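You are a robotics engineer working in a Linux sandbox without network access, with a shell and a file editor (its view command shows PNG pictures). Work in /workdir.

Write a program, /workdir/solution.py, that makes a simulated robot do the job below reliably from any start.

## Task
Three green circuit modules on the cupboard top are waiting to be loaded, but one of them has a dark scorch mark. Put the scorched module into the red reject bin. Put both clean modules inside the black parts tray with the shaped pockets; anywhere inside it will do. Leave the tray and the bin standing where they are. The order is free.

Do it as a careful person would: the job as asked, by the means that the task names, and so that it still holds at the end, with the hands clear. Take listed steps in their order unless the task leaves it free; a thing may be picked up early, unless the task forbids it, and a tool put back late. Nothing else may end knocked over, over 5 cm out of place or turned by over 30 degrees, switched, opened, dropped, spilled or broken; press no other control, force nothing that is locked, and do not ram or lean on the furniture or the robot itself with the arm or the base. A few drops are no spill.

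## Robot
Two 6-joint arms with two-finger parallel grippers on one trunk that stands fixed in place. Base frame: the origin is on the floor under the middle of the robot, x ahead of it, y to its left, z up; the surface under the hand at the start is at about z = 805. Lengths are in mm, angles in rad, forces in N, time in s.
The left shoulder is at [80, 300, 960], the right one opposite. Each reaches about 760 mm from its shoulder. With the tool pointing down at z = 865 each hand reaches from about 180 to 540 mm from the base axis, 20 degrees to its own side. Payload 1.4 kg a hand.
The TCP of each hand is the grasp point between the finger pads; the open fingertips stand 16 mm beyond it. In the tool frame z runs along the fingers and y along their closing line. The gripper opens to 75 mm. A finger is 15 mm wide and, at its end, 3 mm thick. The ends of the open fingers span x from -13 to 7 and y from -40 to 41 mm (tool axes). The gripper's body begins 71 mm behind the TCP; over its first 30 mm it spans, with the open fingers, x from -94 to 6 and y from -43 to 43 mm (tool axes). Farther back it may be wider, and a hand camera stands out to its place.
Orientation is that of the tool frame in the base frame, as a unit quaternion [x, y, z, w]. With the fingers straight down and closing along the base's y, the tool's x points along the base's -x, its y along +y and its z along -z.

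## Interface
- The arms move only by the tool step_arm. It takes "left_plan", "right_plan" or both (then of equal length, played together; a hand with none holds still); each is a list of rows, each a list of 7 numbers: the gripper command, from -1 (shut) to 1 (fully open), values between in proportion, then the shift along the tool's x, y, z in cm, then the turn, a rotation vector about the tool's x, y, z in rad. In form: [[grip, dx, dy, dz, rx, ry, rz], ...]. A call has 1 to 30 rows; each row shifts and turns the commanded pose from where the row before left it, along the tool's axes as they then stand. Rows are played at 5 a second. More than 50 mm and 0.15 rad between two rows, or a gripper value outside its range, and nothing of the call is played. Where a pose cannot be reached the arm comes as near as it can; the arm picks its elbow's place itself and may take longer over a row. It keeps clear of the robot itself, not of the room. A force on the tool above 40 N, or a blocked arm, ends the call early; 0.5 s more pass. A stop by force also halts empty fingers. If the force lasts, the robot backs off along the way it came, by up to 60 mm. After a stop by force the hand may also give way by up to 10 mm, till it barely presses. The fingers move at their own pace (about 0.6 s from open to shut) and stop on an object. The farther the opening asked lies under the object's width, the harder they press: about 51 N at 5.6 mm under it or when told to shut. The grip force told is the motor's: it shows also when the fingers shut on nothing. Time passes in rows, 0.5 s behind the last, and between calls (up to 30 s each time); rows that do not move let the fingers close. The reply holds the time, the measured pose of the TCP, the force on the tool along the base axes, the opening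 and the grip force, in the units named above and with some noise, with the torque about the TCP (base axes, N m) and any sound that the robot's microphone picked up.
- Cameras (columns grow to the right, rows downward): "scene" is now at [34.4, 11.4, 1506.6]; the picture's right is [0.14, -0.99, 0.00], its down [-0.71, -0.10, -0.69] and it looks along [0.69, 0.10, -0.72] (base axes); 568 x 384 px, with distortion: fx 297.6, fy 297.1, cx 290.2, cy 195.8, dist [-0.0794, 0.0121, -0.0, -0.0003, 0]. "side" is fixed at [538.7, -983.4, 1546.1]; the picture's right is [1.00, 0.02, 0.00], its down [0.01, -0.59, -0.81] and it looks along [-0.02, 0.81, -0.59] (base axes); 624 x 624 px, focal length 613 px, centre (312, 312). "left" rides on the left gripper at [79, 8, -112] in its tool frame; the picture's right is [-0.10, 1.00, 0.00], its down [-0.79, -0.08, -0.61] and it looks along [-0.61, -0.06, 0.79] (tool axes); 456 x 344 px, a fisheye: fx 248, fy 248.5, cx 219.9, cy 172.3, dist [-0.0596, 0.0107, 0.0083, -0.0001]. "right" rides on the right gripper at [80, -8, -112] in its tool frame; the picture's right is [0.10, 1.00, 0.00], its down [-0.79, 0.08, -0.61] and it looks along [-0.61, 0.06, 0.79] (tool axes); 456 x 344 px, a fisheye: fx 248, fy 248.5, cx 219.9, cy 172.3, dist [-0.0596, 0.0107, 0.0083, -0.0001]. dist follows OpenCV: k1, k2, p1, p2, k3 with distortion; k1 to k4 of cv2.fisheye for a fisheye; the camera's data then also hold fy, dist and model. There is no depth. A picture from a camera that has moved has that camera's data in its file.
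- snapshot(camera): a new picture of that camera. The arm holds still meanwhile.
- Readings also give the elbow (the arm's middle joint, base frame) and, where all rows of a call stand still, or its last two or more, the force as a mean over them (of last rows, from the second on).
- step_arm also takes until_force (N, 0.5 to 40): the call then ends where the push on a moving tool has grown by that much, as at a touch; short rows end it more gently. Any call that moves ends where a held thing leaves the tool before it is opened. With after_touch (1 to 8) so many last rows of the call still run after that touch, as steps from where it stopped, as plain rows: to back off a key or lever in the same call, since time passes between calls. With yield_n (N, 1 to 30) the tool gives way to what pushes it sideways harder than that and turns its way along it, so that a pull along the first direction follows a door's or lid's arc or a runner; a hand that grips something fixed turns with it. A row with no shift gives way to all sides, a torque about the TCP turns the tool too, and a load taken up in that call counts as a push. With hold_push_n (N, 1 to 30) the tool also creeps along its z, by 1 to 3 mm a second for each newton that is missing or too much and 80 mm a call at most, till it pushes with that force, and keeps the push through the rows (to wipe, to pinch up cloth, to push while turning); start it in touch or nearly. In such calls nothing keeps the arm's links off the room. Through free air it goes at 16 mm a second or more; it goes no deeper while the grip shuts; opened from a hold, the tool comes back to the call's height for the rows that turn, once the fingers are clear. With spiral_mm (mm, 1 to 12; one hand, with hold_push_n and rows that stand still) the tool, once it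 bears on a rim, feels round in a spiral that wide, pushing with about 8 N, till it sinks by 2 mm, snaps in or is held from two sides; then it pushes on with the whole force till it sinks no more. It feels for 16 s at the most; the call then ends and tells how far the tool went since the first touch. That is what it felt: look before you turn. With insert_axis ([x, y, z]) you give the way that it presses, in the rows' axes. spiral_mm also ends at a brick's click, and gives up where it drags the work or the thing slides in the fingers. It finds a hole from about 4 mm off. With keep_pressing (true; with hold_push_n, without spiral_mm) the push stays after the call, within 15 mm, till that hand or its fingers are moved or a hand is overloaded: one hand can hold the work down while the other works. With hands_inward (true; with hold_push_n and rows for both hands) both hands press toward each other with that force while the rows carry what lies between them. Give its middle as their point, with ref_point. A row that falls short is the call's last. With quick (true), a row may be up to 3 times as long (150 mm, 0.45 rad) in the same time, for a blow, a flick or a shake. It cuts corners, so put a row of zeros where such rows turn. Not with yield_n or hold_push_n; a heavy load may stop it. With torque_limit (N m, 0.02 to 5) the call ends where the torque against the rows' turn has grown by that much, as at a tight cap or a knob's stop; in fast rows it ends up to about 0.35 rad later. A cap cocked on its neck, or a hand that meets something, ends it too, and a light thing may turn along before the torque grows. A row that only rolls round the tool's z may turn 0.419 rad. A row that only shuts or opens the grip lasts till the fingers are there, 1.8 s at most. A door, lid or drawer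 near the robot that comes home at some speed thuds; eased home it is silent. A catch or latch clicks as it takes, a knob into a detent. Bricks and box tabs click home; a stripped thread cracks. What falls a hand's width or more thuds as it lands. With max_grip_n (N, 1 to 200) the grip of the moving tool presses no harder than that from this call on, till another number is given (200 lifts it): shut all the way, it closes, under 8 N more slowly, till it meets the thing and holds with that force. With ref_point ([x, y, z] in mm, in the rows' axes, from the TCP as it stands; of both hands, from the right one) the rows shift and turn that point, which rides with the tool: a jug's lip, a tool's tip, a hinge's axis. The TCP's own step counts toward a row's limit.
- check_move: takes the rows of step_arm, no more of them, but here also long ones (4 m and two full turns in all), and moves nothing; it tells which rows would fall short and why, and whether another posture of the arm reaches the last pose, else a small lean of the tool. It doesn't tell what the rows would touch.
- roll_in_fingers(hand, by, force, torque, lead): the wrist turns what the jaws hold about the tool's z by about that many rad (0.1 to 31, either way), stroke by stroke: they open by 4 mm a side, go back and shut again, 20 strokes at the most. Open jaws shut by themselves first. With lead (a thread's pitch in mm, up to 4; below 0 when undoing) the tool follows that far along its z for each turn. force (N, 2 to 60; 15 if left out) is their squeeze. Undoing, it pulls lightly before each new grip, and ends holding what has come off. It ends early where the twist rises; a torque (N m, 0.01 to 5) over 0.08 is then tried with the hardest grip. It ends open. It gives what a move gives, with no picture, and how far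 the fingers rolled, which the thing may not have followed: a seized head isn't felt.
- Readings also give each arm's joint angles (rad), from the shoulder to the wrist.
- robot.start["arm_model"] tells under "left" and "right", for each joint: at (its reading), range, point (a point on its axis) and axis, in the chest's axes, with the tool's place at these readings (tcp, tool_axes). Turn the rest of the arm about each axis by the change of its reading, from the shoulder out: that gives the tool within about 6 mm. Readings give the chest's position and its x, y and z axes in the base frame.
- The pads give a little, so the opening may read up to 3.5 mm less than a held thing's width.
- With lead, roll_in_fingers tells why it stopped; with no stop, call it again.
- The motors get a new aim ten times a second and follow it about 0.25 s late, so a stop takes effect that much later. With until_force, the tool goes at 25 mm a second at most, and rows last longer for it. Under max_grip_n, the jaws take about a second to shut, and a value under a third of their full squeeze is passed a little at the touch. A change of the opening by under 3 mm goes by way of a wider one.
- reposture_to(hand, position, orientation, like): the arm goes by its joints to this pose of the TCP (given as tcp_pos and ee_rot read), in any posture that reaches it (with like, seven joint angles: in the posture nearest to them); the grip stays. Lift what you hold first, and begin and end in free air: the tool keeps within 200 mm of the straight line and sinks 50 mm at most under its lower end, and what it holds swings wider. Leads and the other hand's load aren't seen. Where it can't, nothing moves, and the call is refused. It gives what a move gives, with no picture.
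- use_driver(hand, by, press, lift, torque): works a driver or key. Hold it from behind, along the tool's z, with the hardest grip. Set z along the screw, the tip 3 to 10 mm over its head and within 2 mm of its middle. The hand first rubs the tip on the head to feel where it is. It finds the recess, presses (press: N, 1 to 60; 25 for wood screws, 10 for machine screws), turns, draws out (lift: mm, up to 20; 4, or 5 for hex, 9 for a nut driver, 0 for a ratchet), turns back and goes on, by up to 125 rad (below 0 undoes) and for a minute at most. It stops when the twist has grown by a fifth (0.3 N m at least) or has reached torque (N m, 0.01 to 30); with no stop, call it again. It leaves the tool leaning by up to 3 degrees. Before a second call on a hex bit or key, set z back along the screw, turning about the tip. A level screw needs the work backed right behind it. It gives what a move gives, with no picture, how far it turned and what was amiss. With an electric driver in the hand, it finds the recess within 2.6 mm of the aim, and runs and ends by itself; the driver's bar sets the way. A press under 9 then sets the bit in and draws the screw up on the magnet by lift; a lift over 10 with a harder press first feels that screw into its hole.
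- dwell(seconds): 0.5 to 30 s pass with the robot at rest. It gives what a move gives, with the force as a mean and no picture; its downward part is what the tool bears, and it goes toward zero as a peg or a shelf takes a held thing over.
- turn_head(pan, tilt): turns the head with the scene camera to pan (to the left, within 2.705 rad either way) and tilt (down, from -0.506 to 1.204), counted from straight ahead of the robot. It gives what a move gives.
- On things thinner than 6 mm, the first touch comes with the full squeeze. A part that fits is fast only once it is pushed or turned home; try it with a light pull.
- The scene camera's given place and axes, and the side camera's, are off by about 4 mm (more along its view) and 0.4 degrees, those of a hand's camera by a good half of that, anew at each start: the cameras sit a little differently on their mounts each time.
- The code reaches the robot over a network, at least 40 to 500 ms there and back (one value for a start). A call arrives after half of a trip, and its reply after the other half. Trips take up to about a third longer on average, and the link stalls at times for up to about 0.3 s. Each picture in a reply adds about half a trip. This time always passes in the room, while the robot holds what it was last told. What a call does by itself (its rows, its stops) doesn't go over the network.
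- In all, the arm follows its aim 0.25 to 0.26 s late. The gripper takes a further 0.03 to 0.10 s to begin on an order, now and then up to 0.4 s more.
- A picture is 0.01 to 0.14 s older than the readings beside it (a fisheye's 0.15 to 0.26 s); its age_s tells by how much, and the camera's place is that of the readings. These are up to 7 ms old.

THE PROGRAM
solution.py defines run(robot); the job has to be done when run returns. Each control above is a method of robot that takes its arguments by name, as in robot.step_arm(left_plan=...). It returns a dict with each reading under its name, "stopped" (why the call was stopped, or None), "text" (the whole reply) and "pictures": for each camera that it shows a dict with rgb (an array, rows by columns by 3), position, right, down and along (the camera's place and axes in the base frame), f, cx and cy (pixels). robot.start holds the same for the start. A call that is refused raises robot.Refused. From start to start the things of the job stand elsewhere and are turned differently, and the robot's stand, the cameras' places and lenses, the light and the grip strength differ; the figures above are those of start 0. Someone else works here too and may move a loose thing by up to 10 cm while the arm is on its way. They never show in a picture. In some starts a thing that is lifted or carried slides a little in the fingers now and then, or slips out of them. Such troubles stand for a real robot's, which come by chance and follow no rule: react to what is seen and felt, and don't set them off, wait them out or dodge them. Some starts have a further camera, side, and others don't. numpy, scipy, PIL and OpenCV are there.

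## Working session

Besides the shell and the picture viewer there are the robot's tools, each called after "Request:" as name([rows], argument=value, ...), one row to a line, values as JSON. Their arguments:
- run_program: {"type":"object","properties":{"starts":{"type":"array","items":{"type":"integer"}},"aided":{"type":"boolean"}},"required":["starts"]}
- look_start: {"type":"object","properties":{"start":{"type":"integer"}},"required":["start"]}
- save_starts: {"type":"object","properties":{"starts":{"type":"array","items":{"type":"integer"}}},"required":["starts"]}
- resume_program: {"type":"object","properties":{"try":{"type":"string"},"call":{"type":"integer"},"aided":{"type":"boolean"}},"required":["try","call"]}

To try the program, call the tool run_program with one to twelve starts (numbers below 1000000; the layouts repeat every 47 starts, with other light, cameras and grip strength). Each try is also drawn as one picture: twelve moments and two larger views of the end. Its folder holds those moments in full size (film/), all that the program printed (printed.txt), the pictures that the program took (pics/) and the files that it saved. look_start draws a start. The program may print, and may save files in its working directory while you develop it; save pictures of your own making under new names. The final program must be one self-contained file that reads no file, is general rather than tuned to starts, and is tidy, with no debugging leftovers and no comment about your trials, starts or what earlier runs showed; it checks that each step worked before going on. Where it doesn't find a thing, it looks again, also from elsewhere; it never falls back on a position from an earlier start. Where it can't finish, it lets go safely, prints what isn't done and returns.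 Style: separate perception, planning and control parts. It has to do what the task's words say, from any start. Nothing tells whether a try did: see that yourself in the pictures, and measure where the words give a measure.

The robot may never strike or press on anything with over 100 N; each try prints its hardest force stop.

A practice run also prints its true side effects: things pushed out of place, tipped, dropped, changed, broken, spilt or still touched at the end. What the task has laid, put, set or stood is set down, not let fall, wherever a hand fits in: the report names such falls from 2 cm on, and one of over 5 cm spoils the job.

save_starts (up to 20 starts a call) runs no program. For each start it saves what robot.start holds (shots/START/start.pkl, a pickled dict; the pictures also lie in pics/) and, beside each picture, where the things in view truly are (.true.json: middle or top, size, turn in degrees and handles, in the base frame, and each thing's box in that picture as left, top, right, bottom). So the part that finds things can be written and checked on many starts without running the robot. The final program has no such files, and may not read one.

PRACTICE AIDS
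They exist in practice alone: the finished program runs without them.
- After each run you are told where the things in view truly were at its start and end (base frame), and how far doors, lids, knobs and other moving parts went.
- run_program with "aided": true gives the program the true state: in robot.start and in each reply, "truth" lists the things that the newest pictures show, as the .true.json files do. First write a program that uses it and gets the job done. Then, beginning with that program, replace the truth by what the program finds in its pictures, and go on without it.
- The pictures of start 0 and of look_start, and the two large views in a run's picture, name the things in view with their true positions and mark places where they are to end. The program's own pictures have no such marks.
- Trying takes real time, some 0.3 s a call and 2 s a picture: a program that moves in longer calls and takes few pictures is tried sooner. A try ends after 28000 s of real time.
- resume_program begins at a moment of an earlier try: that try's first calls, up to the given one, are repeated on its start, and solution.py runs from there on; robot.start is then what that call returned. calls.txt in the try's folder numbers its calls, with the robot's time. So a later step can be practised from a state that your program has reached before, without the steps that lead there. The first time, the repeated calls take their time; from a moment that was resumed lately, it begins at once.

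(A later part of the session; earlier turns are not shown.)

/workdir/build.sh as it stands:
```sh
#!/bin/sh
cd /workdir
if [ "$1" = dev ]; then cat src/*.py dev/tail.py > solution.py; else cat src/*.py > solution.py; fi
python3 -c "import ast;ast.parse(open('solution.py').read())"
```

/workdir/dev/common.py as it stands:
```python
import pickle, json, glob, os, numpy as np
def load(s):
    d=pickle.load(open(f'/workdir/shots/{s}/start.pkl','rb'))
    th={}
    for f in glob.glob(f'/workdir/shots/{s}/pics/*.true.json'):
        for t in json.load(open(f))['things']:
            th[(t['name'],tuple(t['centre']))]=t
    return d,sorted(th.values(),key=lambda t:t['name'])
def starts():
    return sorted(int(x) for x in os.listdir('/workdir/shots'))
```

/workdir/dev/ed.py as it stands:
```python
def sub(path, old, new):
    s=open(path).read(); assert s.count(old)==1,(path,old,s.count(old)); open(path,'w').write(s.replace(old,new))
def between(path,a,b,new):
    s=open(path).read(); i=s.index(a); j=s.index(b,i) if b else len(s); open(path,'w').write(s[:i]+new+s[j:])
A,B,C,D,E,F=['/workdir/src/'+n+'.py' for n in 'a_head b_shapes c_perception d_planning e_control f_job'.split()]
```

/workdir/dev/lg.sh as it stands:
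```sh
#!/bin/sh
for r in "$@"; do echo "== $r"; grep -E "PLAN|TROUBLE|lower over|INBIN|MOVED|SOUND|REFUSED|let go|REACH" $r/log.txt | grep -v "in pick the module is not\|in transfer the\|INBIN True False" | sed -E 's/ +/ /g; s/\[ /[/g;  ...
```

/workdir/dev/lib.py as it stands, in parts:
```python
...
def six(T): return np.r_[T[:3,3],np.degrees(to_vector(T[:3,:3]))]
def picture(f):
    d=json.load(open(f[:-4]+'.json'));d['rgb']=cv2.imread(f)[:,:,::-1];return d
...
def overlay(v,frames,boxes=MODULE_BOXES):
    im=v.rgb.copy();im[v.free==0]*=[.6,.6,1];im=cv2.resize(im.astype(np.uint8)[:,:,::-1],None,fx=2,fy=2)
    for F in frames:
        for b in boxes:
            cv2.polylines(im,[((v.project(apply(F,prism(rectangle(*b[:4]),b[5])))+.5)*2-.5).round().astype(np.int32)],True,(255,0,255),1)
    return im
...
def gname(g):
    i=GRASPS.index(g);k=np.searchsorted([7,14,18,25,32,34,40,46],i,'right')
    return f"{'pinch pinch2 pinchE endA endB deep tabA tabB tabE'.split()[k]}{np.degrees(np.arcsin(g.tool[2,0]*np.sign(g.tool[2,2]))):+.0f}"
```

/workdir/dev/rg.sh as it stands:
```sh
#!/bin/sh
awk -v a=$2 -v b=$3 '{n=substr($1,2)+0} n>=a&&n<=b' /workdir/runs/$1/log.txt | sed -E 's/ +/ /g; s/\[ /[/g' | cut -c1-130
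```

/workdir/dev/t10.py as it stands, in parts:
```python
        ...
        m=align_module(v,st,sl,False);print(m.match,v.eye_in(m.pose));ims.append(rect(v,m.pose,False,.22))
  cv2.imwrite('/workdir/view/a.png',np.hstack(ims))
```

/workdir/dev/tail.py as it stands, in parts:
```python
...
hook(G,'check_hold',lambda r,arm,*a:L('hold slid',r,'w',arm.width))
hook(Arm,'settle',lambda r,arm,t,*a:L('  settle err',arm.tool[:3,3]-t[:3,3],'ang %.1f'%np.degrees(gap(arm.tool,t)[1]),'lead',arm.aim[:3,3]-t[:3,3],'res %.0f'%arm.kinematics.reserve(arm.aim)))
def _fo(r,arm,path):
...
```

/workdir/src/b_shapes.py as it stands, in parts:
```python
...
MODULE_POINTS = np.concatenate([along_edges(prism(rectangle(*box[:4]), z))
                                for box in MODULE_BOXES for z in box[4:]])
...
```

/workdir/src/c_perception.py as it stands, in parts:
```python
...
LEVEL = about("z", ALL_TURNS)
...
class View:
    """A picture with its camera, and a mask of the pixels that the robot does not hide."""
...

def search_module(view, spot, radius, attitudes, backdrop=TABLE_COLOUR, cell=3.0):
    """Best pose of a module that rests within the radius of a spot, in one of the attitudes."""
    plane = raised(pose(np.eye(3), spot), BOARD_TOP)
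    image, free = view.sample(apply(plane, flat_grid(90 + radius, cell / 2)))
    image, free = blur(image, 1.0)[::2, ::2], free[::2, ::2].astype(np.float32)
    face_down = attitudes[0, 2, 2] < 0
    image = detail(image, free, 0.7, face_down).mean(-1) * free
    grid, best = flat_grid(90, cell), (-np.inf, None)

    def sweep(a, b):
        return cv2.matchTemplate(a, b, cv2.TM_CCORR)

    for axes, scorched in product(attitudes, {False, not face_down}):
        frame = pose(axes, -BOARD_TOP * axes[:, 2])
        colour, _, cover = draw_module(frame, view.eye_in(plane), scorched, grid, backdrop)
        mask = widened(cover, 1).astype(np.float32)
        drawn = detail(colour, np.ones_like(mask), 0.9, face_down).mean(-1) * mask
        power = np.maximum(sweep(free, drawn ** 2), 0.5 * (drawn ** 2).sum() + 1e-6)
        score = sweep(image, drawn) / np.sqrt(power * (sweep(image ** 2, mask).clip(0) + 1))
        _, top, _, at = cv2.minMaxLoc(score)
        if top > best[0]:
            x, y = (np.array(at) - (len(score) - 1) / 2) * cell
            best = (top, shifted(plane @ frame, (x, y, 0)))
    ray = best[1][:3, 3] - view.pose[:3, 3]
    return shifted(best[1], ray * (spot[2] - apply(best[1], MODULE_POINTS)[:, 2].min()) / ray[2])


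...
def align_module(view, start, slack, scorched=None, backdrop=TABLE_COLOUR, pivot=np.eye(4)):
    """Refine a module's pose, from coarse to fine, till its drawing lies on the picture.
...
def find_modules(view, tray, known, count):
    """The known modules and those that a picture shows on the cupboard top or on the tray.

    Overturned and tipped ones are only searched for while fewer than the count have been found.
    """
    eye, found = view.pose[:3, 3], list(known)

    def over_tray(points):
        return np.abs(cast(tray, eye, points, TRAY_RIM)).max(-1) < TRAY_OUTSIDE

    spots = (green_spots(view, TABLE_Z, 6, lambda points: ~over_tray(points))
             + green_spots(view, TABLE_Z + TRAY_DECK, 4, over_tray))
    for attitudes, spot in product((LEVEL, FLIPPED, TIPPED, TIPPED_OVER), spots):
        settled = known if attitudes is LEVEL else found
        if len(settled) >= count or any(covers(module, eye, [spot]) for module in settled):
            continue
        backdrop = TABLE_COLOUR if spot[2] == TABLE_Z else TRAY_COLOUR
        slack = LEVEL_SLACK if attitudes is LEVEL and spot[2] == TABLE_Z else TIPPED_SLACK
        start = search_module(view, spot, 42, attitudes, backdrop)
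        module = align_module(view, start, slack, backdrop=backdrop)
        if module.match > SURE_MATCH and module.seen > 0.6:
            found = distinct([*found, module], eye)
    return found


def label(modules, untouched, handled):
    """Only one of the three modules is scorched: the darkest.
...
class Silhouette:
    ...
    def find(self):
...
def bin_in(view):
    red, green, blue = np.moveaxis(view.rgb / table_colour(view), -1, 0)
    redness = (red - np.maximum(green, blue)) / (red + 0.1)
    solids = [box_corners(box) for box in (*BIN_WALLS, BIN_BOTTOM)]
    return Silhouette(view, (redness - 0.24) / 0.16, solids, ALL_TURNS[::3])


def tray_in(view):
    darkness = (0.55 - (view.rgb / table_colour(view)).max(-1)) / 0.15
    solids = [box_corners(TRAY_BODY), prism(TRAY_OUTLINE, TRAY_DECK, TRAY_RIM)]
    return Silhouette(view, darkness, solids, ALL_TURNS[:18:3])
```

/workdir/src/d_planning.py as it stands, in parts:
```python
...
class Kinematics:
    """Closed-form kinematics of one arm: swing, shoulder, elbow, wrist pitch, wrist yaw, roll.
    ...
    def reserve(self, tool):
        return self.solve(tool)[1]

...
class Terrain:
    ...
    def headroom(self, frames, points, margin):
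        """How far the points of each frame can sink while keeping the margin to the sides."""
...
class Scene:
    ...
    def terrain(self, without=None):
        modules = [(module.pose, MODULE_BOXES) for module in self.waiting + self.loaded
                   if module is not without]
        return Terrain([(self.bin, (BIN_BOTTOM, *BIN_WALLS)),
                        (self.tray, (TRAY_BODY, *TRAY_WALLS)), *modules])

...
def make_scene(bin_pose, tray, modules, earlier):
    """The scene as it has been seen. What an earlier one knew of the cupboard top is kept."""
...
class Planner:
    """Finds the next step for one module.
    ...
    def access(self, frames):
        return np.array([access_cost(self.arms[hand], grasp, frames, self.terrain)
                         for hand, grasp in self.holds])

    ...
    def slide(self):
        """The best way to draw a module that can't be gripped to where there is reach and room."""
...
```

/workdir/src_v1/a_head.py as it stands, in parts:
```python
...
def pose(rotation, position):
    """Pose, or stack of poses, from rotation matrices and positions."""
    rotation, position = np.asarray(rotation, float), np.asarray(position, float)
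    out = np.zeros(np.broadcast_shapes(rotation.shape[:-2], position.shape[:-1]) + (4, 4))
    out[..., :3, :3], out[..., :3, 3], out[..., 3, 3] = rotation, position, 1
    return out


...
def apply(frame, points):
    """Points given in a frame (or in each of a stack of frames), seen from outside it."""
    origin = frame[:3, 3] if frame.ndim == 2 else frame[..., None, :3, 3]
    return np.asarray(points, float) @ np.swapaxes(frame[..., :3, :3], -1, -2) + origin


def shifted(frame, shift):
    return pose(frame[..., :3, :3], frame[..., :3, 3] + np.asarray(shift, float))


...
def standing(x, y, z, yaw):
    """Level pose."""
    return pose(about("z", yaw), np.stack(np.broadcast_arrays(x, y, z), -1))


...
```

```bash
cd /workdir && grep -vE "move |align" runs/029_start31/log.txt | cut -c1-170 | head -40; tail -8 runs/029_start31/log.txt; ls runs/029_start31/pics | tail -5; ls runs/029_start31/film
```

```text
[8] containers 0.98 0.96
[8] SURVEY bin [ 752.8 -303.1  805.    11.6] tray [534.8 385.6 805.  178.2]
[8]    wait [685.8  16.5 805.  107.1] m0.93 s1.00 sh0.95 t0
[8]    wait [527.8  97.9 805.   60. ] m0.91 s1.00 sh1.01 t0
[8]    wait [440.3 -93.2 805.  174.6] m0.90 s1.00 sh0.29 t0
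[8] PLAN Transfer right S [440.3 -93.2 805.  174.6] $45 pinchE+0 None
[10] sight shift [ 2.2 -6.9  0.3] skew [-0.2 -1.8  5.3]
[12] sight shift [ 2.3 -7.1  0.9] skew [ 0.3 -2.   5.5]
[14]   settle err [-0.  -0.7 -1.7] ang 0.7 lead [-2.9  2.5 -6. ] res 31
[15] sight shift [ 2.9 -7.8  0.2] skew [ 0.3 -2.6  5.5]
[21]   fingers m0.83 [ 1.6  0.2 -0.7 -0.5  0.9  0.2]
[21] hold slid 2.855359629824779 w 15.4
[22] TROUBLE in follow the right arm stopped: stopped in row 13 (right hand): the held thing left the tool; the commanded pose is now the measured one
[22] TROUBLE in transfer the right arm stopped: stopped in row 13 (right hand): the held thing left the tool; the commanded pose is now the measured one
[26] let go
[30] containers 0.94 0.96
[30] SURVEY bin [ 753.8 -303.8  805.    11.3] tray [534.6 385.7 805.  178.2]
[30]    wait [685.8  16.5 805.  107.2] m0.92 s1.00 sh0.94 t0
[30]    wait [527.8  97.8 805.   60.1] m0.91 s1.00 sh1.00 t0
[30]    wait [ 639.6 -189.3  830.8  162.5] m0.88 s1.00 sh1.00 t152
[30] PLAN Transfer left c [527.8  97.8 805.   60.1] $4 pinch2+0 None
[33] sight shift [-2.1 14.8 -8.5] skew [ 7.5  0.3 -4.4]
[35] sight shift [ -1.9  16.5 -12.7] skew [ 8.  -0.2 -4.6]
[39]   settle err [-1.   0.4  0.2] ang 0.8 lead [6.1 3.  1.8] res 39
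[40] sight shift [ -3.6  13.6 -13.9] skew [ 7.   0.  -4.4]
[43]   settle err [ 2.2 -1.2  2. ] ang 1.6 lead [ 6.5  5.3 -1.9] res 38
[49]   fingers m0.85 [-3.4 -2.1 27.8  1.6  1.9 -1.4]
[49] TROUBLE in check_hold the module is not in the fingers as it should be
[49] TROUBLE in pick the module is not in the fingers as it should be
[49] TROUBLE in transfer the module is not in the fingers as it should be
[50] TROUBLE in follow the left arm stopped: stopped in row 2 (left hand): the held thing left the tool; the commanded pose is now the measured one
[50] TROUBLE in let_go the left arm stopped: stopped in row 2 (left hand): the held thing left the tool; the commanded pose is now the measured one
[54] let go
[59] containers 0.94 0.96
[59] SURVEY bin [ 753.8 -303.8  805.    11.2] tray [534.8 385.5 805.  178.2]
[59]    wait [685.8  16.5 805.  107.1] m0.92 s1.00 sh0.95 t0
[59]    wait [523.4  99.1 805.   60.5] m0.91 s1.00 sh0.93 t0
[59]    wait [ 638.8 -189.2  831.7  162.7] m0.89 s1.00 sh1.00 t152
[59] PLAN Transfer left c [523.4  99.1 805.   60.5] $5 pinch2+12 None
[62] sight shift [ -3.6  13.8 -11.3] skew [ 8.1 -0.7 -5.6]
[138]     move 3 [574.9 411.6 988.5] lag [23.8  2.6 18.1] F [-13.7, -3.6, -8.8] w 28.5
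[139]     move 16 [ 199.   525.1 1057.3] lag [2.9 0.5 2.7] F [2.8, 4.1, 4.1] w 28.5
[142] containers 0.94 0.91
[142] SURVEY bin [ 753.8 -303.8  805.    11.2] tray [534.7 385.9 805.   -1.8]
[142]    wait [ 639.9 -189.3  830.7  160.4] m0.88 s1.00 sh1.00 t153
[142]    load [569.3 425.8 867.  145.4] m0.89 s1.00 sh0.97 t2
[142]    load [462.2 348.8 864.6 135.7] m0.87 s1.00 sh1.03 t1
[142] PLAN none
158_scene.png
159_side.json
159_side.png
166_scene.json
166_scene.png
00_0s.png
01_11s.png
02_40s.png
03_59s.png
04_76s.png
05_94s.png
06_125s.png
07_141s.png
08_171s.png
09_205s.png
10_244s.png
11_258s.png
```

View /workdir/runs/029_start31/film.png

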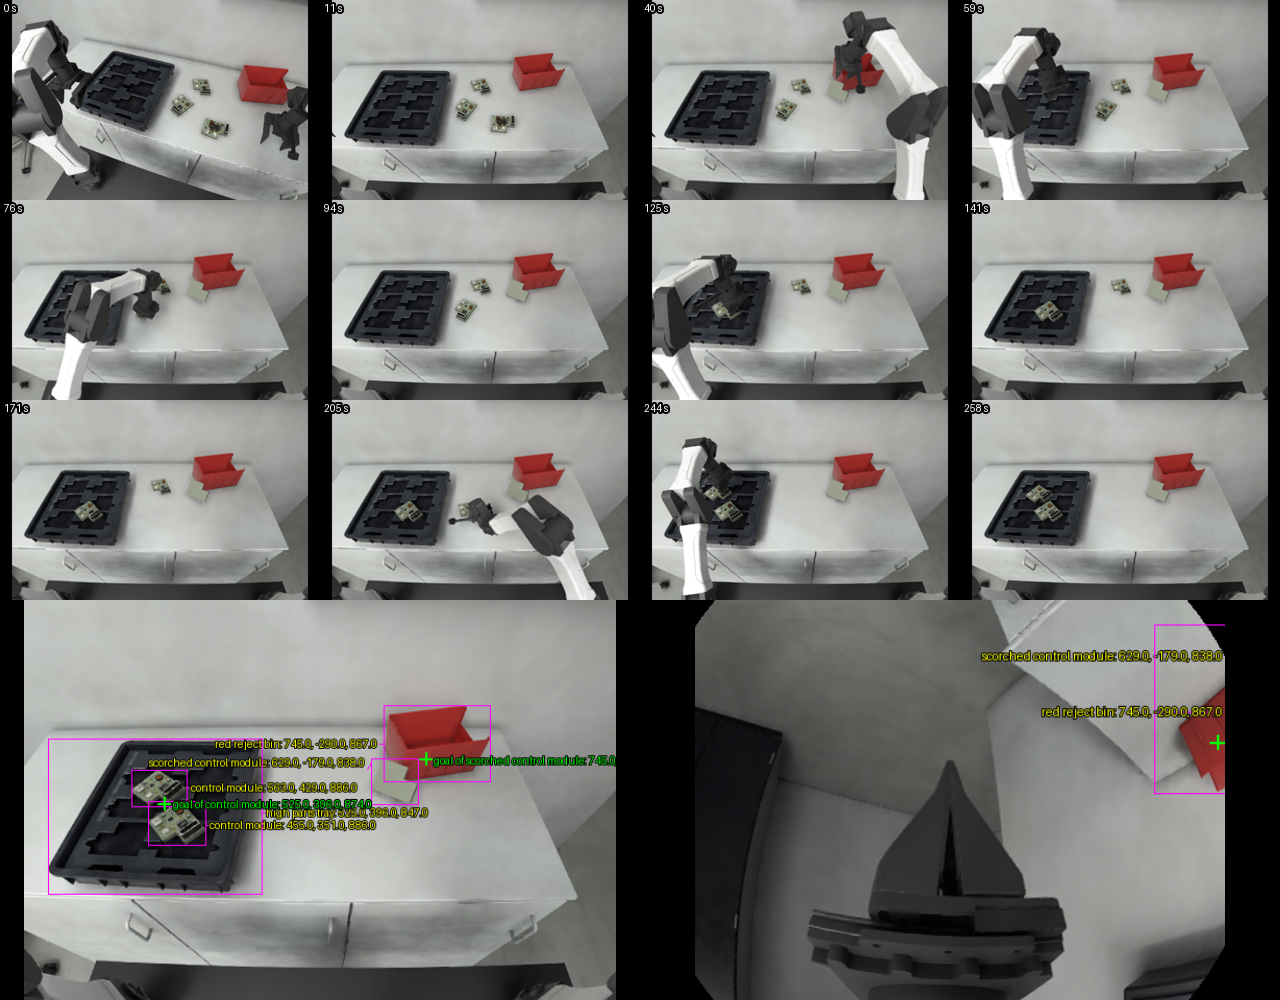

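```bash
cd /workdir/dev && cat > t21.py <<'E'
from lib import *
import time
v=View(picture('/workdir/runs/029_start31/pics/166_scene.png'))
B,T=bin_in(v).find(),tray_in(v).find()
ms=label(find_modules(v,T,[],3),[],None)
g=Scene(B,T,[],[],np.concatenate([apply(standing(x,y,805,0),MODULE_POINTS) for x,y in ((440,-93),(527,97),(685,16))]))
sc=make_scene(B,T,ms,g)
pickle.dump((B,T,[(m.pose,m.scorched) for m in ms],sc.ground),open('s31.pkl','wb'))
m=sc.waiting[0];print(six(m.pose),m.pose[:3,:3],m.scorched)
P=apply(m.pose,MODULE_POINTS);print(P.min(0),P.max(0))
arms={'left':Kinematics(1),'right':Kinematics(-1)}
p=Planner(arms,sc,m,Counter())
for (h,g),a,o in zip(p.holds,p.access(m.pose[None])[:,0],p.onward):
    t=m.pose@g.tool
    print(h,gname(g),a,o,'res %.0f'%arms[h].reserve(t),[ '%.0f'%p.terrain.headroom(t,g.points,mm) for mm in (0,4,8,14)])
print(p.slide().cost)
im=overlay(v,[m.pose]);cv2.imwrite('/workdir/view/a.png',cv2.resize(im[150:450,550:950],None,fx=2.5,fy=2.5))
E
python3 t21.py; cd ..; python3 - <<'E'
import cv2
a=cv2.imread('/workdir/runs/029_start31/pics/159_side.png');print(a.shape)
cv2.imwrite('/workdir/view/b.png',a)
E
```

```text
[ 639.93 -189.32  830.73  165.63  -40.73   40.84] [[ 0.78 -0.46  0.42]
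 [-0.42 -0.89 -0.18]
 [ 0.46 -0.03 -0.89]] True
[ 580.65 -245.56  784.57] [ 703.42 -121.51  852.21]
left tabA-12 inf 75.70180207719336 res -163 ['-17', '-17', '-17', '-102']
left tabA+0 inf 55.59504237069786 res -139 ['-17', '-17', '-17', '-104']
left tabA+12 inf 47.54189155062453 res -120 ['-17', '-17', '-17', '-17']
left tabA+24 inf 49.350422955104825 res -106 ['-17', '-17', '-17', '-53']
left tabA+34 inf 53.23959428191785 res -99 ['-17', '-17', '-57', '-82']
left tabA+42 inf 57.0263999825646 res -96 ['-17', '-61', '-73', '-85']
left tabB-12 inf 71.98250147801586 res -103 ['-17', '-69', '-81', '-93']
left tabB+0 inf 71.41805332442668 res -111 ['-17', '-17', '-17', '-104']
left tabB+12 inf 47.48317646745495 res -124 ['-17', '-17', '-17', '-102']
left tabB+24 inf 50.64144987580355 res -144 ['-17', '-17', '-17', '-17']
left tabB+34 inf 53.13408922086305 res -167 ['-17', '-17', '-17', '-17']
left tabB+42 inf 57.235777881662415 res -190 ['-17', '-17', '-17', '-17']
left tabE-12 inf 84.8979068647268 res -167 ['-17', '-17', '-17', '-17']
left tabE+0 inf 65.59504237069785 res -142 ['-17', '-17', '-17', '-17']
right tabA-12 inf 19.026026303168685 res -4 ['-17', '-17', '-17', '-102']
right tabA+0 inf 21.761441785817357 res -12 ['-17', '-17', '-17', '-104']
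right tabA+12 inf 44.204103325389625 res -24 ['-17', '-17', '-17', '-17']
right tabA+24 inf 47.36237673373822 res -38 ['-17', '-17', '-17', '-53']
right tabA+34 inf 51.6026512171692 res -54 ['-17', '-17', '-57', '-82']
right tabA+42 inf 56.91273541816897 res -68 ['-17', '-61', '-73', '-85']
right tabB-12 inf 44.204103325389625 res -6 ['-17', '-69', '-81', '-93']
right tabB+0 inf 43.15134552260676 res 35 ['-17', '-17', '-17', '-104']
right tabB+12 inf 44.204103325389625 res 71 ['-17', '-17', '-17', '-102']
right tabB+24 inf 47.01494654076553 res 103 ['-17', '-17', '-17', '-17']
right tabB+34 inf 51.25522102419651 res 101 ['-17', '-17', '-17', '-17']
right tabB+42 inf 55.70019841372416 res 87 ['-17', '-17', '-17', '-17']
right tabE-12 inf 29.038397223002605 res -3 ['-17', '-17', '-17', '-17']
right tabE+0 inf 28.94168075732651 res -11 ['-17', '-17', '-17', '-17']
inf
(624, 624, 3)
```

View /workdir/view/a.png

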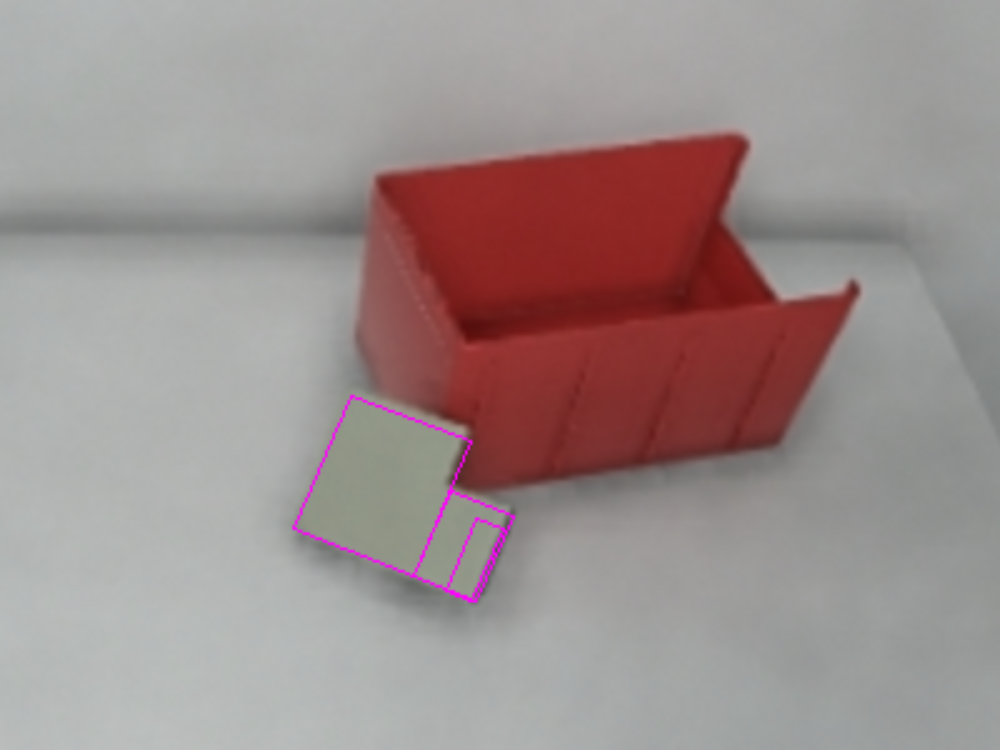

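```bash
cd /workdir/dev && cat > e1.py <<'E'
from ed import *
sub(C,'''def search_module(view, spot''','''def resting(view, frame, height):
    """A module's pose, moved along the line of sight till its lowest point is at that height."""
    ray = frame[:3, 3] - view.pose[:3, 3]
    return shifted(frame, ray * (height - apply(frame, MODULE_POINTS)[:, 2].min()) / ray[2])


def search_module(view, spot''')
sub(C,'''    ray = best[1][:3, 3] - view.pose[:3, 3]
    return shifted(best[1], ray * (spot[2] - apply(best[1], MODULE_POINTS)[:, 2].min()) / ray[2])
''','''    return resting(view, best[1], spot[2])
''')
sub(C,'''        module = align_module(view, start, slack, backdrop=backdrop)
''','''        module = align_module(view, start, slack, backdrop=backdrop)
        if attitudes is not LEVEL:
            module.pose = resting(view, module.pose, spot[2])
''')
E
python3 e1.py; python3 t21.py | grep -v "^left"
```

```text
[ 621.29 -183.53  851.16  165.63  -40.73   40.84] [[ 0.78 -0.46  0.42]
 [-0.42 -0.89 -0.18]
 [ 0.46 -0.03 -0.89]] True
[ 562.01 -239.77  805.  ] [ 684.78 -115.72  872.64]
right tabA-12 inf 19.026026303168685 res -6 ['3', '3', '3', '3']
right tabA+0 inf 21.761441785817357 res -14 ['4', '4', '4', '4']
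right tabA+12 inf 43.91991320387587 res -26 ['4', '4', '4', '4']
right tabA+24 inf 47.07818661222447 res -41 ['4', '4', '4', '4']
right tabA+34 inf 51.31846109565545 res -57 ['3', '3', '3', '3']
right tabA+42 inf 56.62854529665521 res -71 ['3', '3', '3', '3']
right tabB-12 inf 43.91991320387587 res 5 ['4', '4', '4', '4']
right tabB+0 0.0 42.86715540109301 res 46 ['4', '4', '4', '4']
right tabB+12 0.0 43.91991320387587 res 83 ['3', '3', '3', '3']
right tabB+24 0.0 46.70986172400752 res 106 ['3', '3', '3', '3']
right tabB+34 0.0 50.9501362074385 res 99 ['3', '3', '3', '3']
right tabB+42 0.0 55.39511359696615 res 88 ['3', '3', '3', '3']
right tabE-12 inf 29.038397223002605 res -5 ['3', '3', '3', '3']
right tabE+0 inf 28.94168075732651 res -13 ['3', '3', '3', '3']
28.749562097232246
```

```bash
cd /workdir && dev/lg.sh runs/029_start27 runs/029_start23 runs/029_start25 runs/029_start30; tail -5 runs/029_start31/calls.txt
```

```text
== runs/029_start27
[8] right S [384 -271 805 -101] $37 pinchE-25 None
[13] TROUBLE in sight not where it was seen
[16] let go
[20] right S [384 -271 805 -101] $44 pinchE-12 None
[33] TROUBLE in check_hold not in the fingers as it should be
[34] TROUBLE in follow the right arm stopped: stopped in row 1 (right hand): the held thing left the tool; the commanded pose is now the measured one
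[34] TROUBLE in let_go the right arm stopped: stopped in row 1 (right hand): the held thing left the tool; the commanded pose is now the measured one
[38] let go
[43] right S [384 -266 805 -100] $40 pinch2+12 None
[76] lower over 10.837721927813277 pred [728 -401 877] yaw -131 tilt 45 low 817 true ([722, -398, 870], -122, 44, [811, 929])
[81] INBIN True True
[85] right c [483 -129 805 -92] $33 pinch2+12 [414 -111 805 117]
[108] lower over -5.20409361265547 pred [424 -102 819] yaw 118 tilt 4 low 800 true ([420, -95, 820], 118, 0, [805, 836])
[109] REACH time: 196 left_tcp_pos: [196, 514, 1068] left_ee_rot: [-0.472, 0.861, 0.095, 0.168] left_contact_force: [-0, 0, 0] left_mean force: [0.09,
[115] left c [422 -97 805 117] $9 pinch2+24 None
[141] lower over -4.835861859729675 pred [488 185 881] yaw 139 tilt 1 low 865 true ([488, 191, 886], 139, 1, [870, 902])
[148] right c [626 -94 805 170] $54 pinch2+34 [389 -190 805 -62]
[162] TROUBLE in check_hold not in the fingers as it should be
[170] lower over 13.349489949709437 pred [636 -92 833] yaw 170 tilt 3 low 816 true ([631, -90, 820], 171, 0, [805, 835])
[173] let go
[177] right c [634 -94 805 170] $58 pinch2+42 [496 -132 805 141]
[201] lower over -4.0948671234230005 pred [502 -130 816] yaw 142 tilt 2 low 800 true ([496, -122, 820], 142, 0, [805, 835])
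[208] left c [494 -129 805 141] $20 pinch2+42 None
[236] lower over -3.578160980510688 pred [579 295 882] yaw -138 tilt 1 low 866 true ([576, 299, 886], -137, 0, [871, 901])
[243] none
== runs/029_start23
[8] right c [448 -62 805 -87] $33 pinch2+12 [451 -84 805 107]
[12] TROUBLE in sight not where it was seen
[15] let go
[19] right c [448 -62 805 -87] $37 endA+12 [457 -54 805 25]
[31] TROUBLE in follow the right arm stopped: stopped in row 2 (right hand): the held thing left the tool; the commanded pose is now the measured one
[31] TROUBLE in pick the right arm stopped: stopped in row 2 (right hand): the held thing left the tool; the commanded pose is now the measured one
[35] let go
[39] right c [452 -61 805 -87] $40 endA+24 [457 -54 805 25]
[63] lower over 2.0064068066777736 pred [461 -53 820 ] yaw 26 tilt 4 low 800 true ([471, -54, 822], 26, 3, [804, 841])
[70] left c [468 -55 805 28 ] $6 pinch+12 None
[93] lower over 3.6003615169672685 pred [506 200 885 ] yaw 40 tilt 1 low 869 true ([507, 200, 887], 40, 2, [871, 904])
[100] right S [543 -233 805 -109] $91 endA+24 [475 -152 805 -38]
[127] lower over 1.7528554190671457 pred [481 -151 821 ] yaw -39 tilt 2 low 804 true ([488, -162, 822], -40, 2, [805, 838])
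[134] right S [486 -162 805 -40 ] $45 pinchE+0 None
[151] TROUBLE in follow the right arm stopped: stopped in row 8 (right hand): the held thing left the tool; the commanded pose is now the measured one
[155] let go
[160] right S [471 -145 805 -37] $36 pinchE-12 None
[175] TROUBLE in follow the right arm stopped: stopped in row 1 (right hand): the held thing left the tool; the commanded pose is now the measured one
[179] let go
[184] right S [459 -140 805 -36] $48 pinch2-25 None
[213] lower over 16.47215000056542 pred [757 -269 893] yaw -62 tilt 64 low 824 true ([750, -265, 879], -46, 64, [809, 949])
[218] INBIN True True
[222] right c [585 -48 805 178] $47 pinch2+34 [484 -36 805 164]
[250] lower over -2.5525968335292646 pred [490 -33 818] yaw 165 tilt 2 low 802 true ([493, -37, 821], 166, 1, [804, 838])
[257] left c [492 -36 805 165] $14 pinch2+34 None
[284] lower over -3.6939210931462867 pred [547 324 883] yaw -157 tilt 0 low 868 true ([546, 318, 886], -157, 0, [871, 901])
[291] none
== runs/029_start25
[8] right S [383 -176 805 126] $16 pinch2+0 None
[20] TROUBLE in pick the fingers did not shut on the module as planned
[23] let go
[27] right S [385 -175 805 126] $18 pinch2-12 None
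[47] TROUBLE in check_hold not in the fingers as it should be
[56] lower over 1.9213181376135253 pred [386 -174 822] yaw 127 tilt 1 low 807 true ([394, -173, 821], 127, 1, [805, 838])
[59] let go
[63] right S [387 -173 805 127 ] $18 pinch2+12 None
[91] lower over -0.8191648693148181 pred [653 -232 851] yaw -176 tilt 28 low 809 true ([652, -232, 848], -174, 24, [809, 887])
[96] INBIN True True
[100] left c [471 -13 805 -153] $15 pinch-25 None
[127] lower over -1.060332314350262 pred [461 302 883] yaw -111 tilt 2 low 866 true ([470, 306, 886], -110, 0, [871, 901])
[135] Slide left c [684 -11 805 -80] $74 [-140 0 0] press [-53 -54 -64] [-6 -17 18]
[146] Slide right c [684 -11 805 -80] $86 [-140 0 0] press [-60 -57 -54] [-15 -18 19 ]
[159] right c [527 -14 805 -79] $49 endA+34 [434 -56 805 22]
[162] TROUBLE in pick out of reach for this grasp
[165] let go
[169] right c [527 -14 805 -79] $51 endA+42 [434 -56 805 22]
[193] lower over 2.774784100650777 pred [437 -50 819] yaw 22 tilt 3 low 801 true ([458, -55, 821], 24, 1, [804, 837])
[194] REACH time: 337 left_tcp_pos: [198, 515, 1067] left_ee_rot: [-0.472, 0.86, 0.094, 0.171] left_contact_force: [-0, -0, -0] left_mean force: [0.54
[200] left c [449 -57 805 23] $6 pinch+12 None
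[226] lower over -0.9529364758095653 pred [478 442 886] yaw 74 tilt 1 low 871 true ([489, 442, 887], 74, 1, [871, 903])
[233] none
== runs/029_start30
[8] right S [391 -258 805 -35] $58 pinchE-25 None
[37] lower over 9.785137603728458 pred [740 -152 886] yaw -109 tilt 80 low 818 true ([743, -153, 878], -68, 80, [809, 946])
[42] INBIN True True
[46] left c [421 -28 805 -81] $10 pinch+12 None
[48] TROUBLE in pick out of reach for this grasp
[51] let go
[55] right c [421 -28 805 -81] $36 pinch2+12 [404 -38 805 143]
[81] lower over -3.8440836650092933 pred [407 -31 819] yaw 143 tilt 3 low 801 true ([414, -36, 820], 143, 0, [805, 835])
[88] left c [408 -32 805 143] $9 pinch2+24 None
[101] TROUBLE in check_hold not in the fingers as it should be
[110] lower over -0.02188036535858373 pred [410 -34 819] yaw 143 tilt 1 low 804 true ([413, -38, 820], 143, 0, [805, 836])
[113] let go
[117] left c [408 -31 805 142] $13 pinch2+34 None
[141] lower over -3.3705077457707375 pred [540 217 882] yaw 139 tilt 2 low 866 true ([549, 218, 887], 139, 3, [869, 905])
[148] right c [559 -38 805 -164] $53 pinch2+34 [417 -93 805 -52]
[172] lower over -1.0548914873349986 pred [419 -89 817] yaw -53 tilt 2 low 800 true ([429, -100, 820], -52, 0, [805, 836])
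[180] left c [422 -96 805 -52] $14 pinch+34 None
[210] lower over -3.85414854215378 pred [597 357 883] yaw 49 tilt 2 low 866 true ([606, 358, 890], 49, 5, [869, 911])
[217] none
138 252.0 s step_arm
139 255.9 s step_arm
140 256.7 s reposture_to
141 257.8 s turn_head
142 257.8 s snapshot
```

```bash
cd /workdir && ./build.sh dev && for a in "029_start27 8 16" "029_start27 20 34" "029_start27 62 81" "029_start27 155 163"; do echo "## $a"; dev/rg.sh $a | cut -c1-150; done
```

```text
## 029_start27 8 16
[8] containers 0.98 0.97
[8] SURVEY bin [753.7 -359.8 805. -27.1] tray [570.1 243.1 805. 92. ]
[8] wait [626.2 -94.9 805. 170.3] m0.92 s1.00 sh0.99 t0
[8] wait [483.2 -129.7 805. -92.1] m0.90 s1.00 sh0.99 t0
[8] wait [384.7 -271.7 805. -101.5] m0.90 s1.00 sh0.31 t0
[8] PLAN Transfer right S [384.7 -271.7 805. -101.5] $37 pinchE-25 None
[10] move 16 [434.4 -244.3 897. ] lag [-1.1 1. 1.5] F [4.3, 1.2, 0.0] w 46.2
[11] align m0.65 s0.91 [-9.5 -0.7 -8.6 0.3 -0.7 -0.3]
[11] align m0.65 s0.91 [-0.1 -1.8 -8.6 0.3 -0.7 -0.3]
[11] sight shift [-1.1 -10.5 8.7] skew [-0.1 -0.7 -0.4]
[12] move 4 [435.8 -245.2 867.3] lag [0.2 0.1 4.8] F [0.1, 0.0, 2.0] w 46.2
[13] align m0.72 s0.93 [-0.9 1.2 8.4 6.8 -0.9 -0.9]
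[13] TROUBLE in sight the module is not where it was seen
[13] TROUBLE in pick the module is not where it was seen
[13] TROUBLE in transfer the module is not where it was seen
[14] move 2 [435.8 -245.2 867.3] lag [0.2 0.1 4.8] F [0.3, 0.3, 0.0] w 46.2
[15] move 3 [437. -240.5 888. ] lag [-0.1 -1.8 -3.9] F [-1.0, -0.7, -1.4] w 46.2
[16] move 3 [436.3 -240.7 926.1] lag [-0.4 -1.7 -5.1] F [-3.4, -2.7, -2.7] w 46.2
[16] let go
## 029_start27 20 34
[20] containers 0.98 0.97
[20] SURVEY bin [754.3 -359.7 805. -26.7] tray [570.1 243.1 805. 92. ]
[20] wait [626.2 -94.9 805. 170.3] m0.92 s1.00 sh1.00 t0
[20] wait [483.2 -129.7 805. -92.1] m0.90 s1.00 sh0.99 t0
[20] wait [384.7 -271.7 805. -101.5] m0.90 s1.00 sh0.30 t0
[20] PLAN Transfer right S [384.7 -271.7 805. -101.5] $44 pinchE-12 None
[21] move 17 [433.7 -248. 898.3] lag [-1.4 -0.1 2.9] F [0.1, -0.2, 0.5] w 46.2
[22] align m0.62 s0.99 [-1.1 2.7 3.9 4.4 -1.5 -1.5]
[22] align m0.62 s0.99 [1.9 3.3 4. 4.4 -1.4 -1.5]
[22] sight shift [1.7 -13.2 2.2] skew [-4.2 -2.1 -2.7]
[23] move 3 [436.2 -247.5 864.1] lag [1.2 0.3 1.7] F [-0.5, -0.8, 1.1] w 46.2
[24] align m0.64 s0.98 [1.1 -0.3 0.6 -0.3 0.3 0.1]
[24] sight shift [2.1 -11.9 1.6] skew [-3.9 -1.8 -2.6]
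[25] move 2 [436.2 -246.6 843.9] lag [1.8 1.4 4.5] F [-2.2, -1.4, 1.2] w 46.2
[26] move 1 [434.6 -247.5 840.5] lag [1.1 1.5 3.9] F [-0.3, 0.5, 2.2] w 46.2
[26] settle err [-0.5 0.3 0.1] ang 0.5 lead [-1.6 -1.1 -3.8] res 55
[27] align m0.61 s0.96 [1.5 0.9 -0.7 -0.4 -0.6 -0.3]
[27] sight shift [1. -10.3 2.9] skew [-3.5 -2.4 -2.8]
[28] move 2 [432.4 -246.3 840.2] lag [0. 1.1 2.3] F [-1.4, -0.4, 0.8] w 21.8
[29] move 4 [435.1 -245.4 836.2] lag [2.7 2. 13.3] F [1.1, 0.9, 5.1] w 21.8
[30] move 2 [434.3 -246.4 836.2] lag [1.9 1. 13.3] F [0.3, 0.7, 5.2] w 15.6
[31] move 3 [429.9 -247.4 841.8] lag [-2.5 -0. -8.1] F [0.3, -0.2, -3.3] w 15.3
[32] move 2 [429.7 -247.4 871.1] lag [-2.7 -0. -6.8] F [-1.2, -1.0, -2.4] w 0.1
[33] fingers m0.54 [-12.7 -2.4 28. 0.1 -6.4 -0.4]
[33] TROUBLE in check_hold the module is not in the fingers as it should be
[33] TROUBLE in pick the module is not in the fingers as it should be
[33] TROUBLE in transfer the module is not in the fingers as it should be
[34] TROUBLE in follow the right arm stopped: stopped in row 1 (right hand): the held thing left the tool; the commanded pose is n
[34] TROUBLE in let_go the right arm stopped: stopped in row 1 (right hand): the held thing left the tool; the commanded pose is n
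## 029_start27 62 81
[62] move 6 [723.6 -415.2 1073.9] lag [2.1 -1.9 -18.7] F [12.0, -2.9, 2.0] w 15.4
[65] fingers m0.71 [4.8 -1.5 2.3 0.1 1.1 -0.1]
[65] hold slid 5.69305925548197 w 15.4
[66] move 4 [721.6 -414.5 1063.7] lag [-4.1 -1.2 -3.3] F [-6.1, 1.2, -2.3] w 15.4
[67] move 4 [727.4 -415.3 1037.8] lag [-4.3 -1.5 -4.5] F [-8.6, 1.1, -3.1] w 15.4
[68] move 4 [733.6 -415.8 995.8] lag [-3. -1.5 -21.6] F [16.4, -3.4, 0.8] w 15.4
[69] move 4 [735.9 -415.3 972.9] lag [-4.2 -0.4 -19.6] F [14.8, -3.1, 0.8] w 15.4
[70] move 4 [740.4 -416.8 964. ] lag [-3.8 -0.8 -3.4] F [-10.3, 2.2, -1.8] w 15.4
[71] move 4 [744.2 -416.8 930.3] lag [-2.3 -0.3 -12.5] F [10.1, -3.5, 0.8] w 15.4
[72] move 2 [746.4 -417.4 933.2] lag [-1.6 -0.2 3.3] F [-13.2, 2.9, -2.0] w 15.4
[73] move 2 [748.1 -418.3 928.6] lag [-0.3 -0.8 11. ] F [-3.9, 0.4, 0.9] w 15.4
[74] move 1 [743.6 -417.4 928.4] lag [-3.5 -0.1 1.2] F [-12.2, 1.6, -2.7] w 15.4
[76] lower over 10.837721927813277 pred [728. -401.6 877.4] yaw -131 tilt 45 low 817 true ([722.0, -398.0, 870.0], -122.0, 44, [81
[77] move 2 [744. -417.2 928.6] lag [-3.1 0.1 1.4] F [-7.6, 1.1, -1.1] w 28.2
[78] move 3 [732.8 -418.5 946.9] lag [1.2 2. -1.3] F [12.7, -1.9, 2.3] w 28.2
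[79] move 12 [725. -418.1 1118.9] lag [0.2 1. -3.6] F [-6.1, 2.2, -1.8] w 28.2
[80] move 12 [652.8 -308.2 1029.9] lag [1.5 -0.2 -8.1] F [-5.2, -1.1, -3.4] w 75.1
[81] INBIN True True
## 029_start27 155 163
[155] move 1 [624.8 -139.9 839.6] lag [-2. 1.1 -8.2] F [-3.4, 0.1, -2.1] w 45.5
[155] settle err [-0.1 -0.1 -0.5] ang 0.7 lead [1.8 -1.2 7.7] res 26
[156] align m0.89 s0.96 [0.2 0.3 0.4 0.2 0.2 -0.1]
[156] sight shift [-0.3 -8.2 -8.1] skew [0.7 2.2 -3. ]
[157] move 2 [624.8 -140.3 840.1] lag [-2.4 0.6 -7.2] F [-2.7, -0.1, -1.6] w 21.6
[158] move 4 [627.1 -139.6 834.5] lag [-0.1 1.3 2.2] F [1.3, 1.3, 1.3] w 21.6
[159] move 2 [627.2 -139.7 834. ] lag [0. 1.2 1.7] F [1.0, 1.3, 1.5] w 15.2
[160] move 3 [624. -141.4 850.9] lag [-3.2 -0.5 -8.4] F [7.1, 3.4, -0.9] w 15.2
[161] move 2 [625.2 -140.5 884.8] lag [-2. 0.4 -2.5] F [-7.4, -2.1, -2.6] w 18.8
[162] fingers m0.51 [4.9 0.2 12.8 1.4 -4.2 -1.4]
[162] TROUBLE in check_hold the module is not in the fingers as it should be
[162] TROUBLE in pick the module is not in the fingers as it should be
[162] TROUBLE in transfer the module is not in the fingers as it should be
[163] move 2 [624.7 -140.8 884.6] lag [-2.5 0.1 -2.7] F [-5.4, -1.6, -1.7] w 14.9
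```

Request:
resume_program(try="029_start31", call=142, aided=true)

```text
start 31: the program ran to its end; ended at 640 s after 214 calls; force stops 0; side effects: none; picture: runs/030_start31/film.png
truly, at the start (base frame, mm): scorched control module middle [438.0, -86.0, 820.0], turned 175.0 degrees; red reject bin middle [745.0, -290.0, 867.0], turned 12.0 degrees; control module middle [525.0, 105.0, 820.0], turned 60.0 degrees; high parts tray middle [525.0, 396.0, 847.0], turned -2.0 degrees; control module middle [682.0, 25.0, 820.0], turned 107.0 degrees
truly, at the end (base frame, mm): scorched control module middle [753.0, -267.0, 852.0], turned 12.0 degrees; red reject bin middle [745.0, -290.0, 867.0], turned 12.0 degrees; control module middle [455.0, 351.0, 886.0], turned 136.0 degrees; high parts tray middle [525.0, 396.0, 847.0], turned -2.0 degrees; control module middle [563.0, 429.0, 886.0], turned 146.0 degrees
Looking again: the module is not where it was seen.
Looking again: the module is not where it was seen.
Looking again: the module is not where it was seen.
Looking again: the module is not where it was seen.
Looking again: the module is not where it was seen.
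Looking again: the module is not where it was seen.
Looking again: the module is not where it was seen.
Looking again: the module is not where it was seen.
Looking again: the module is not where it was seen.
All three modules are sorted.
```

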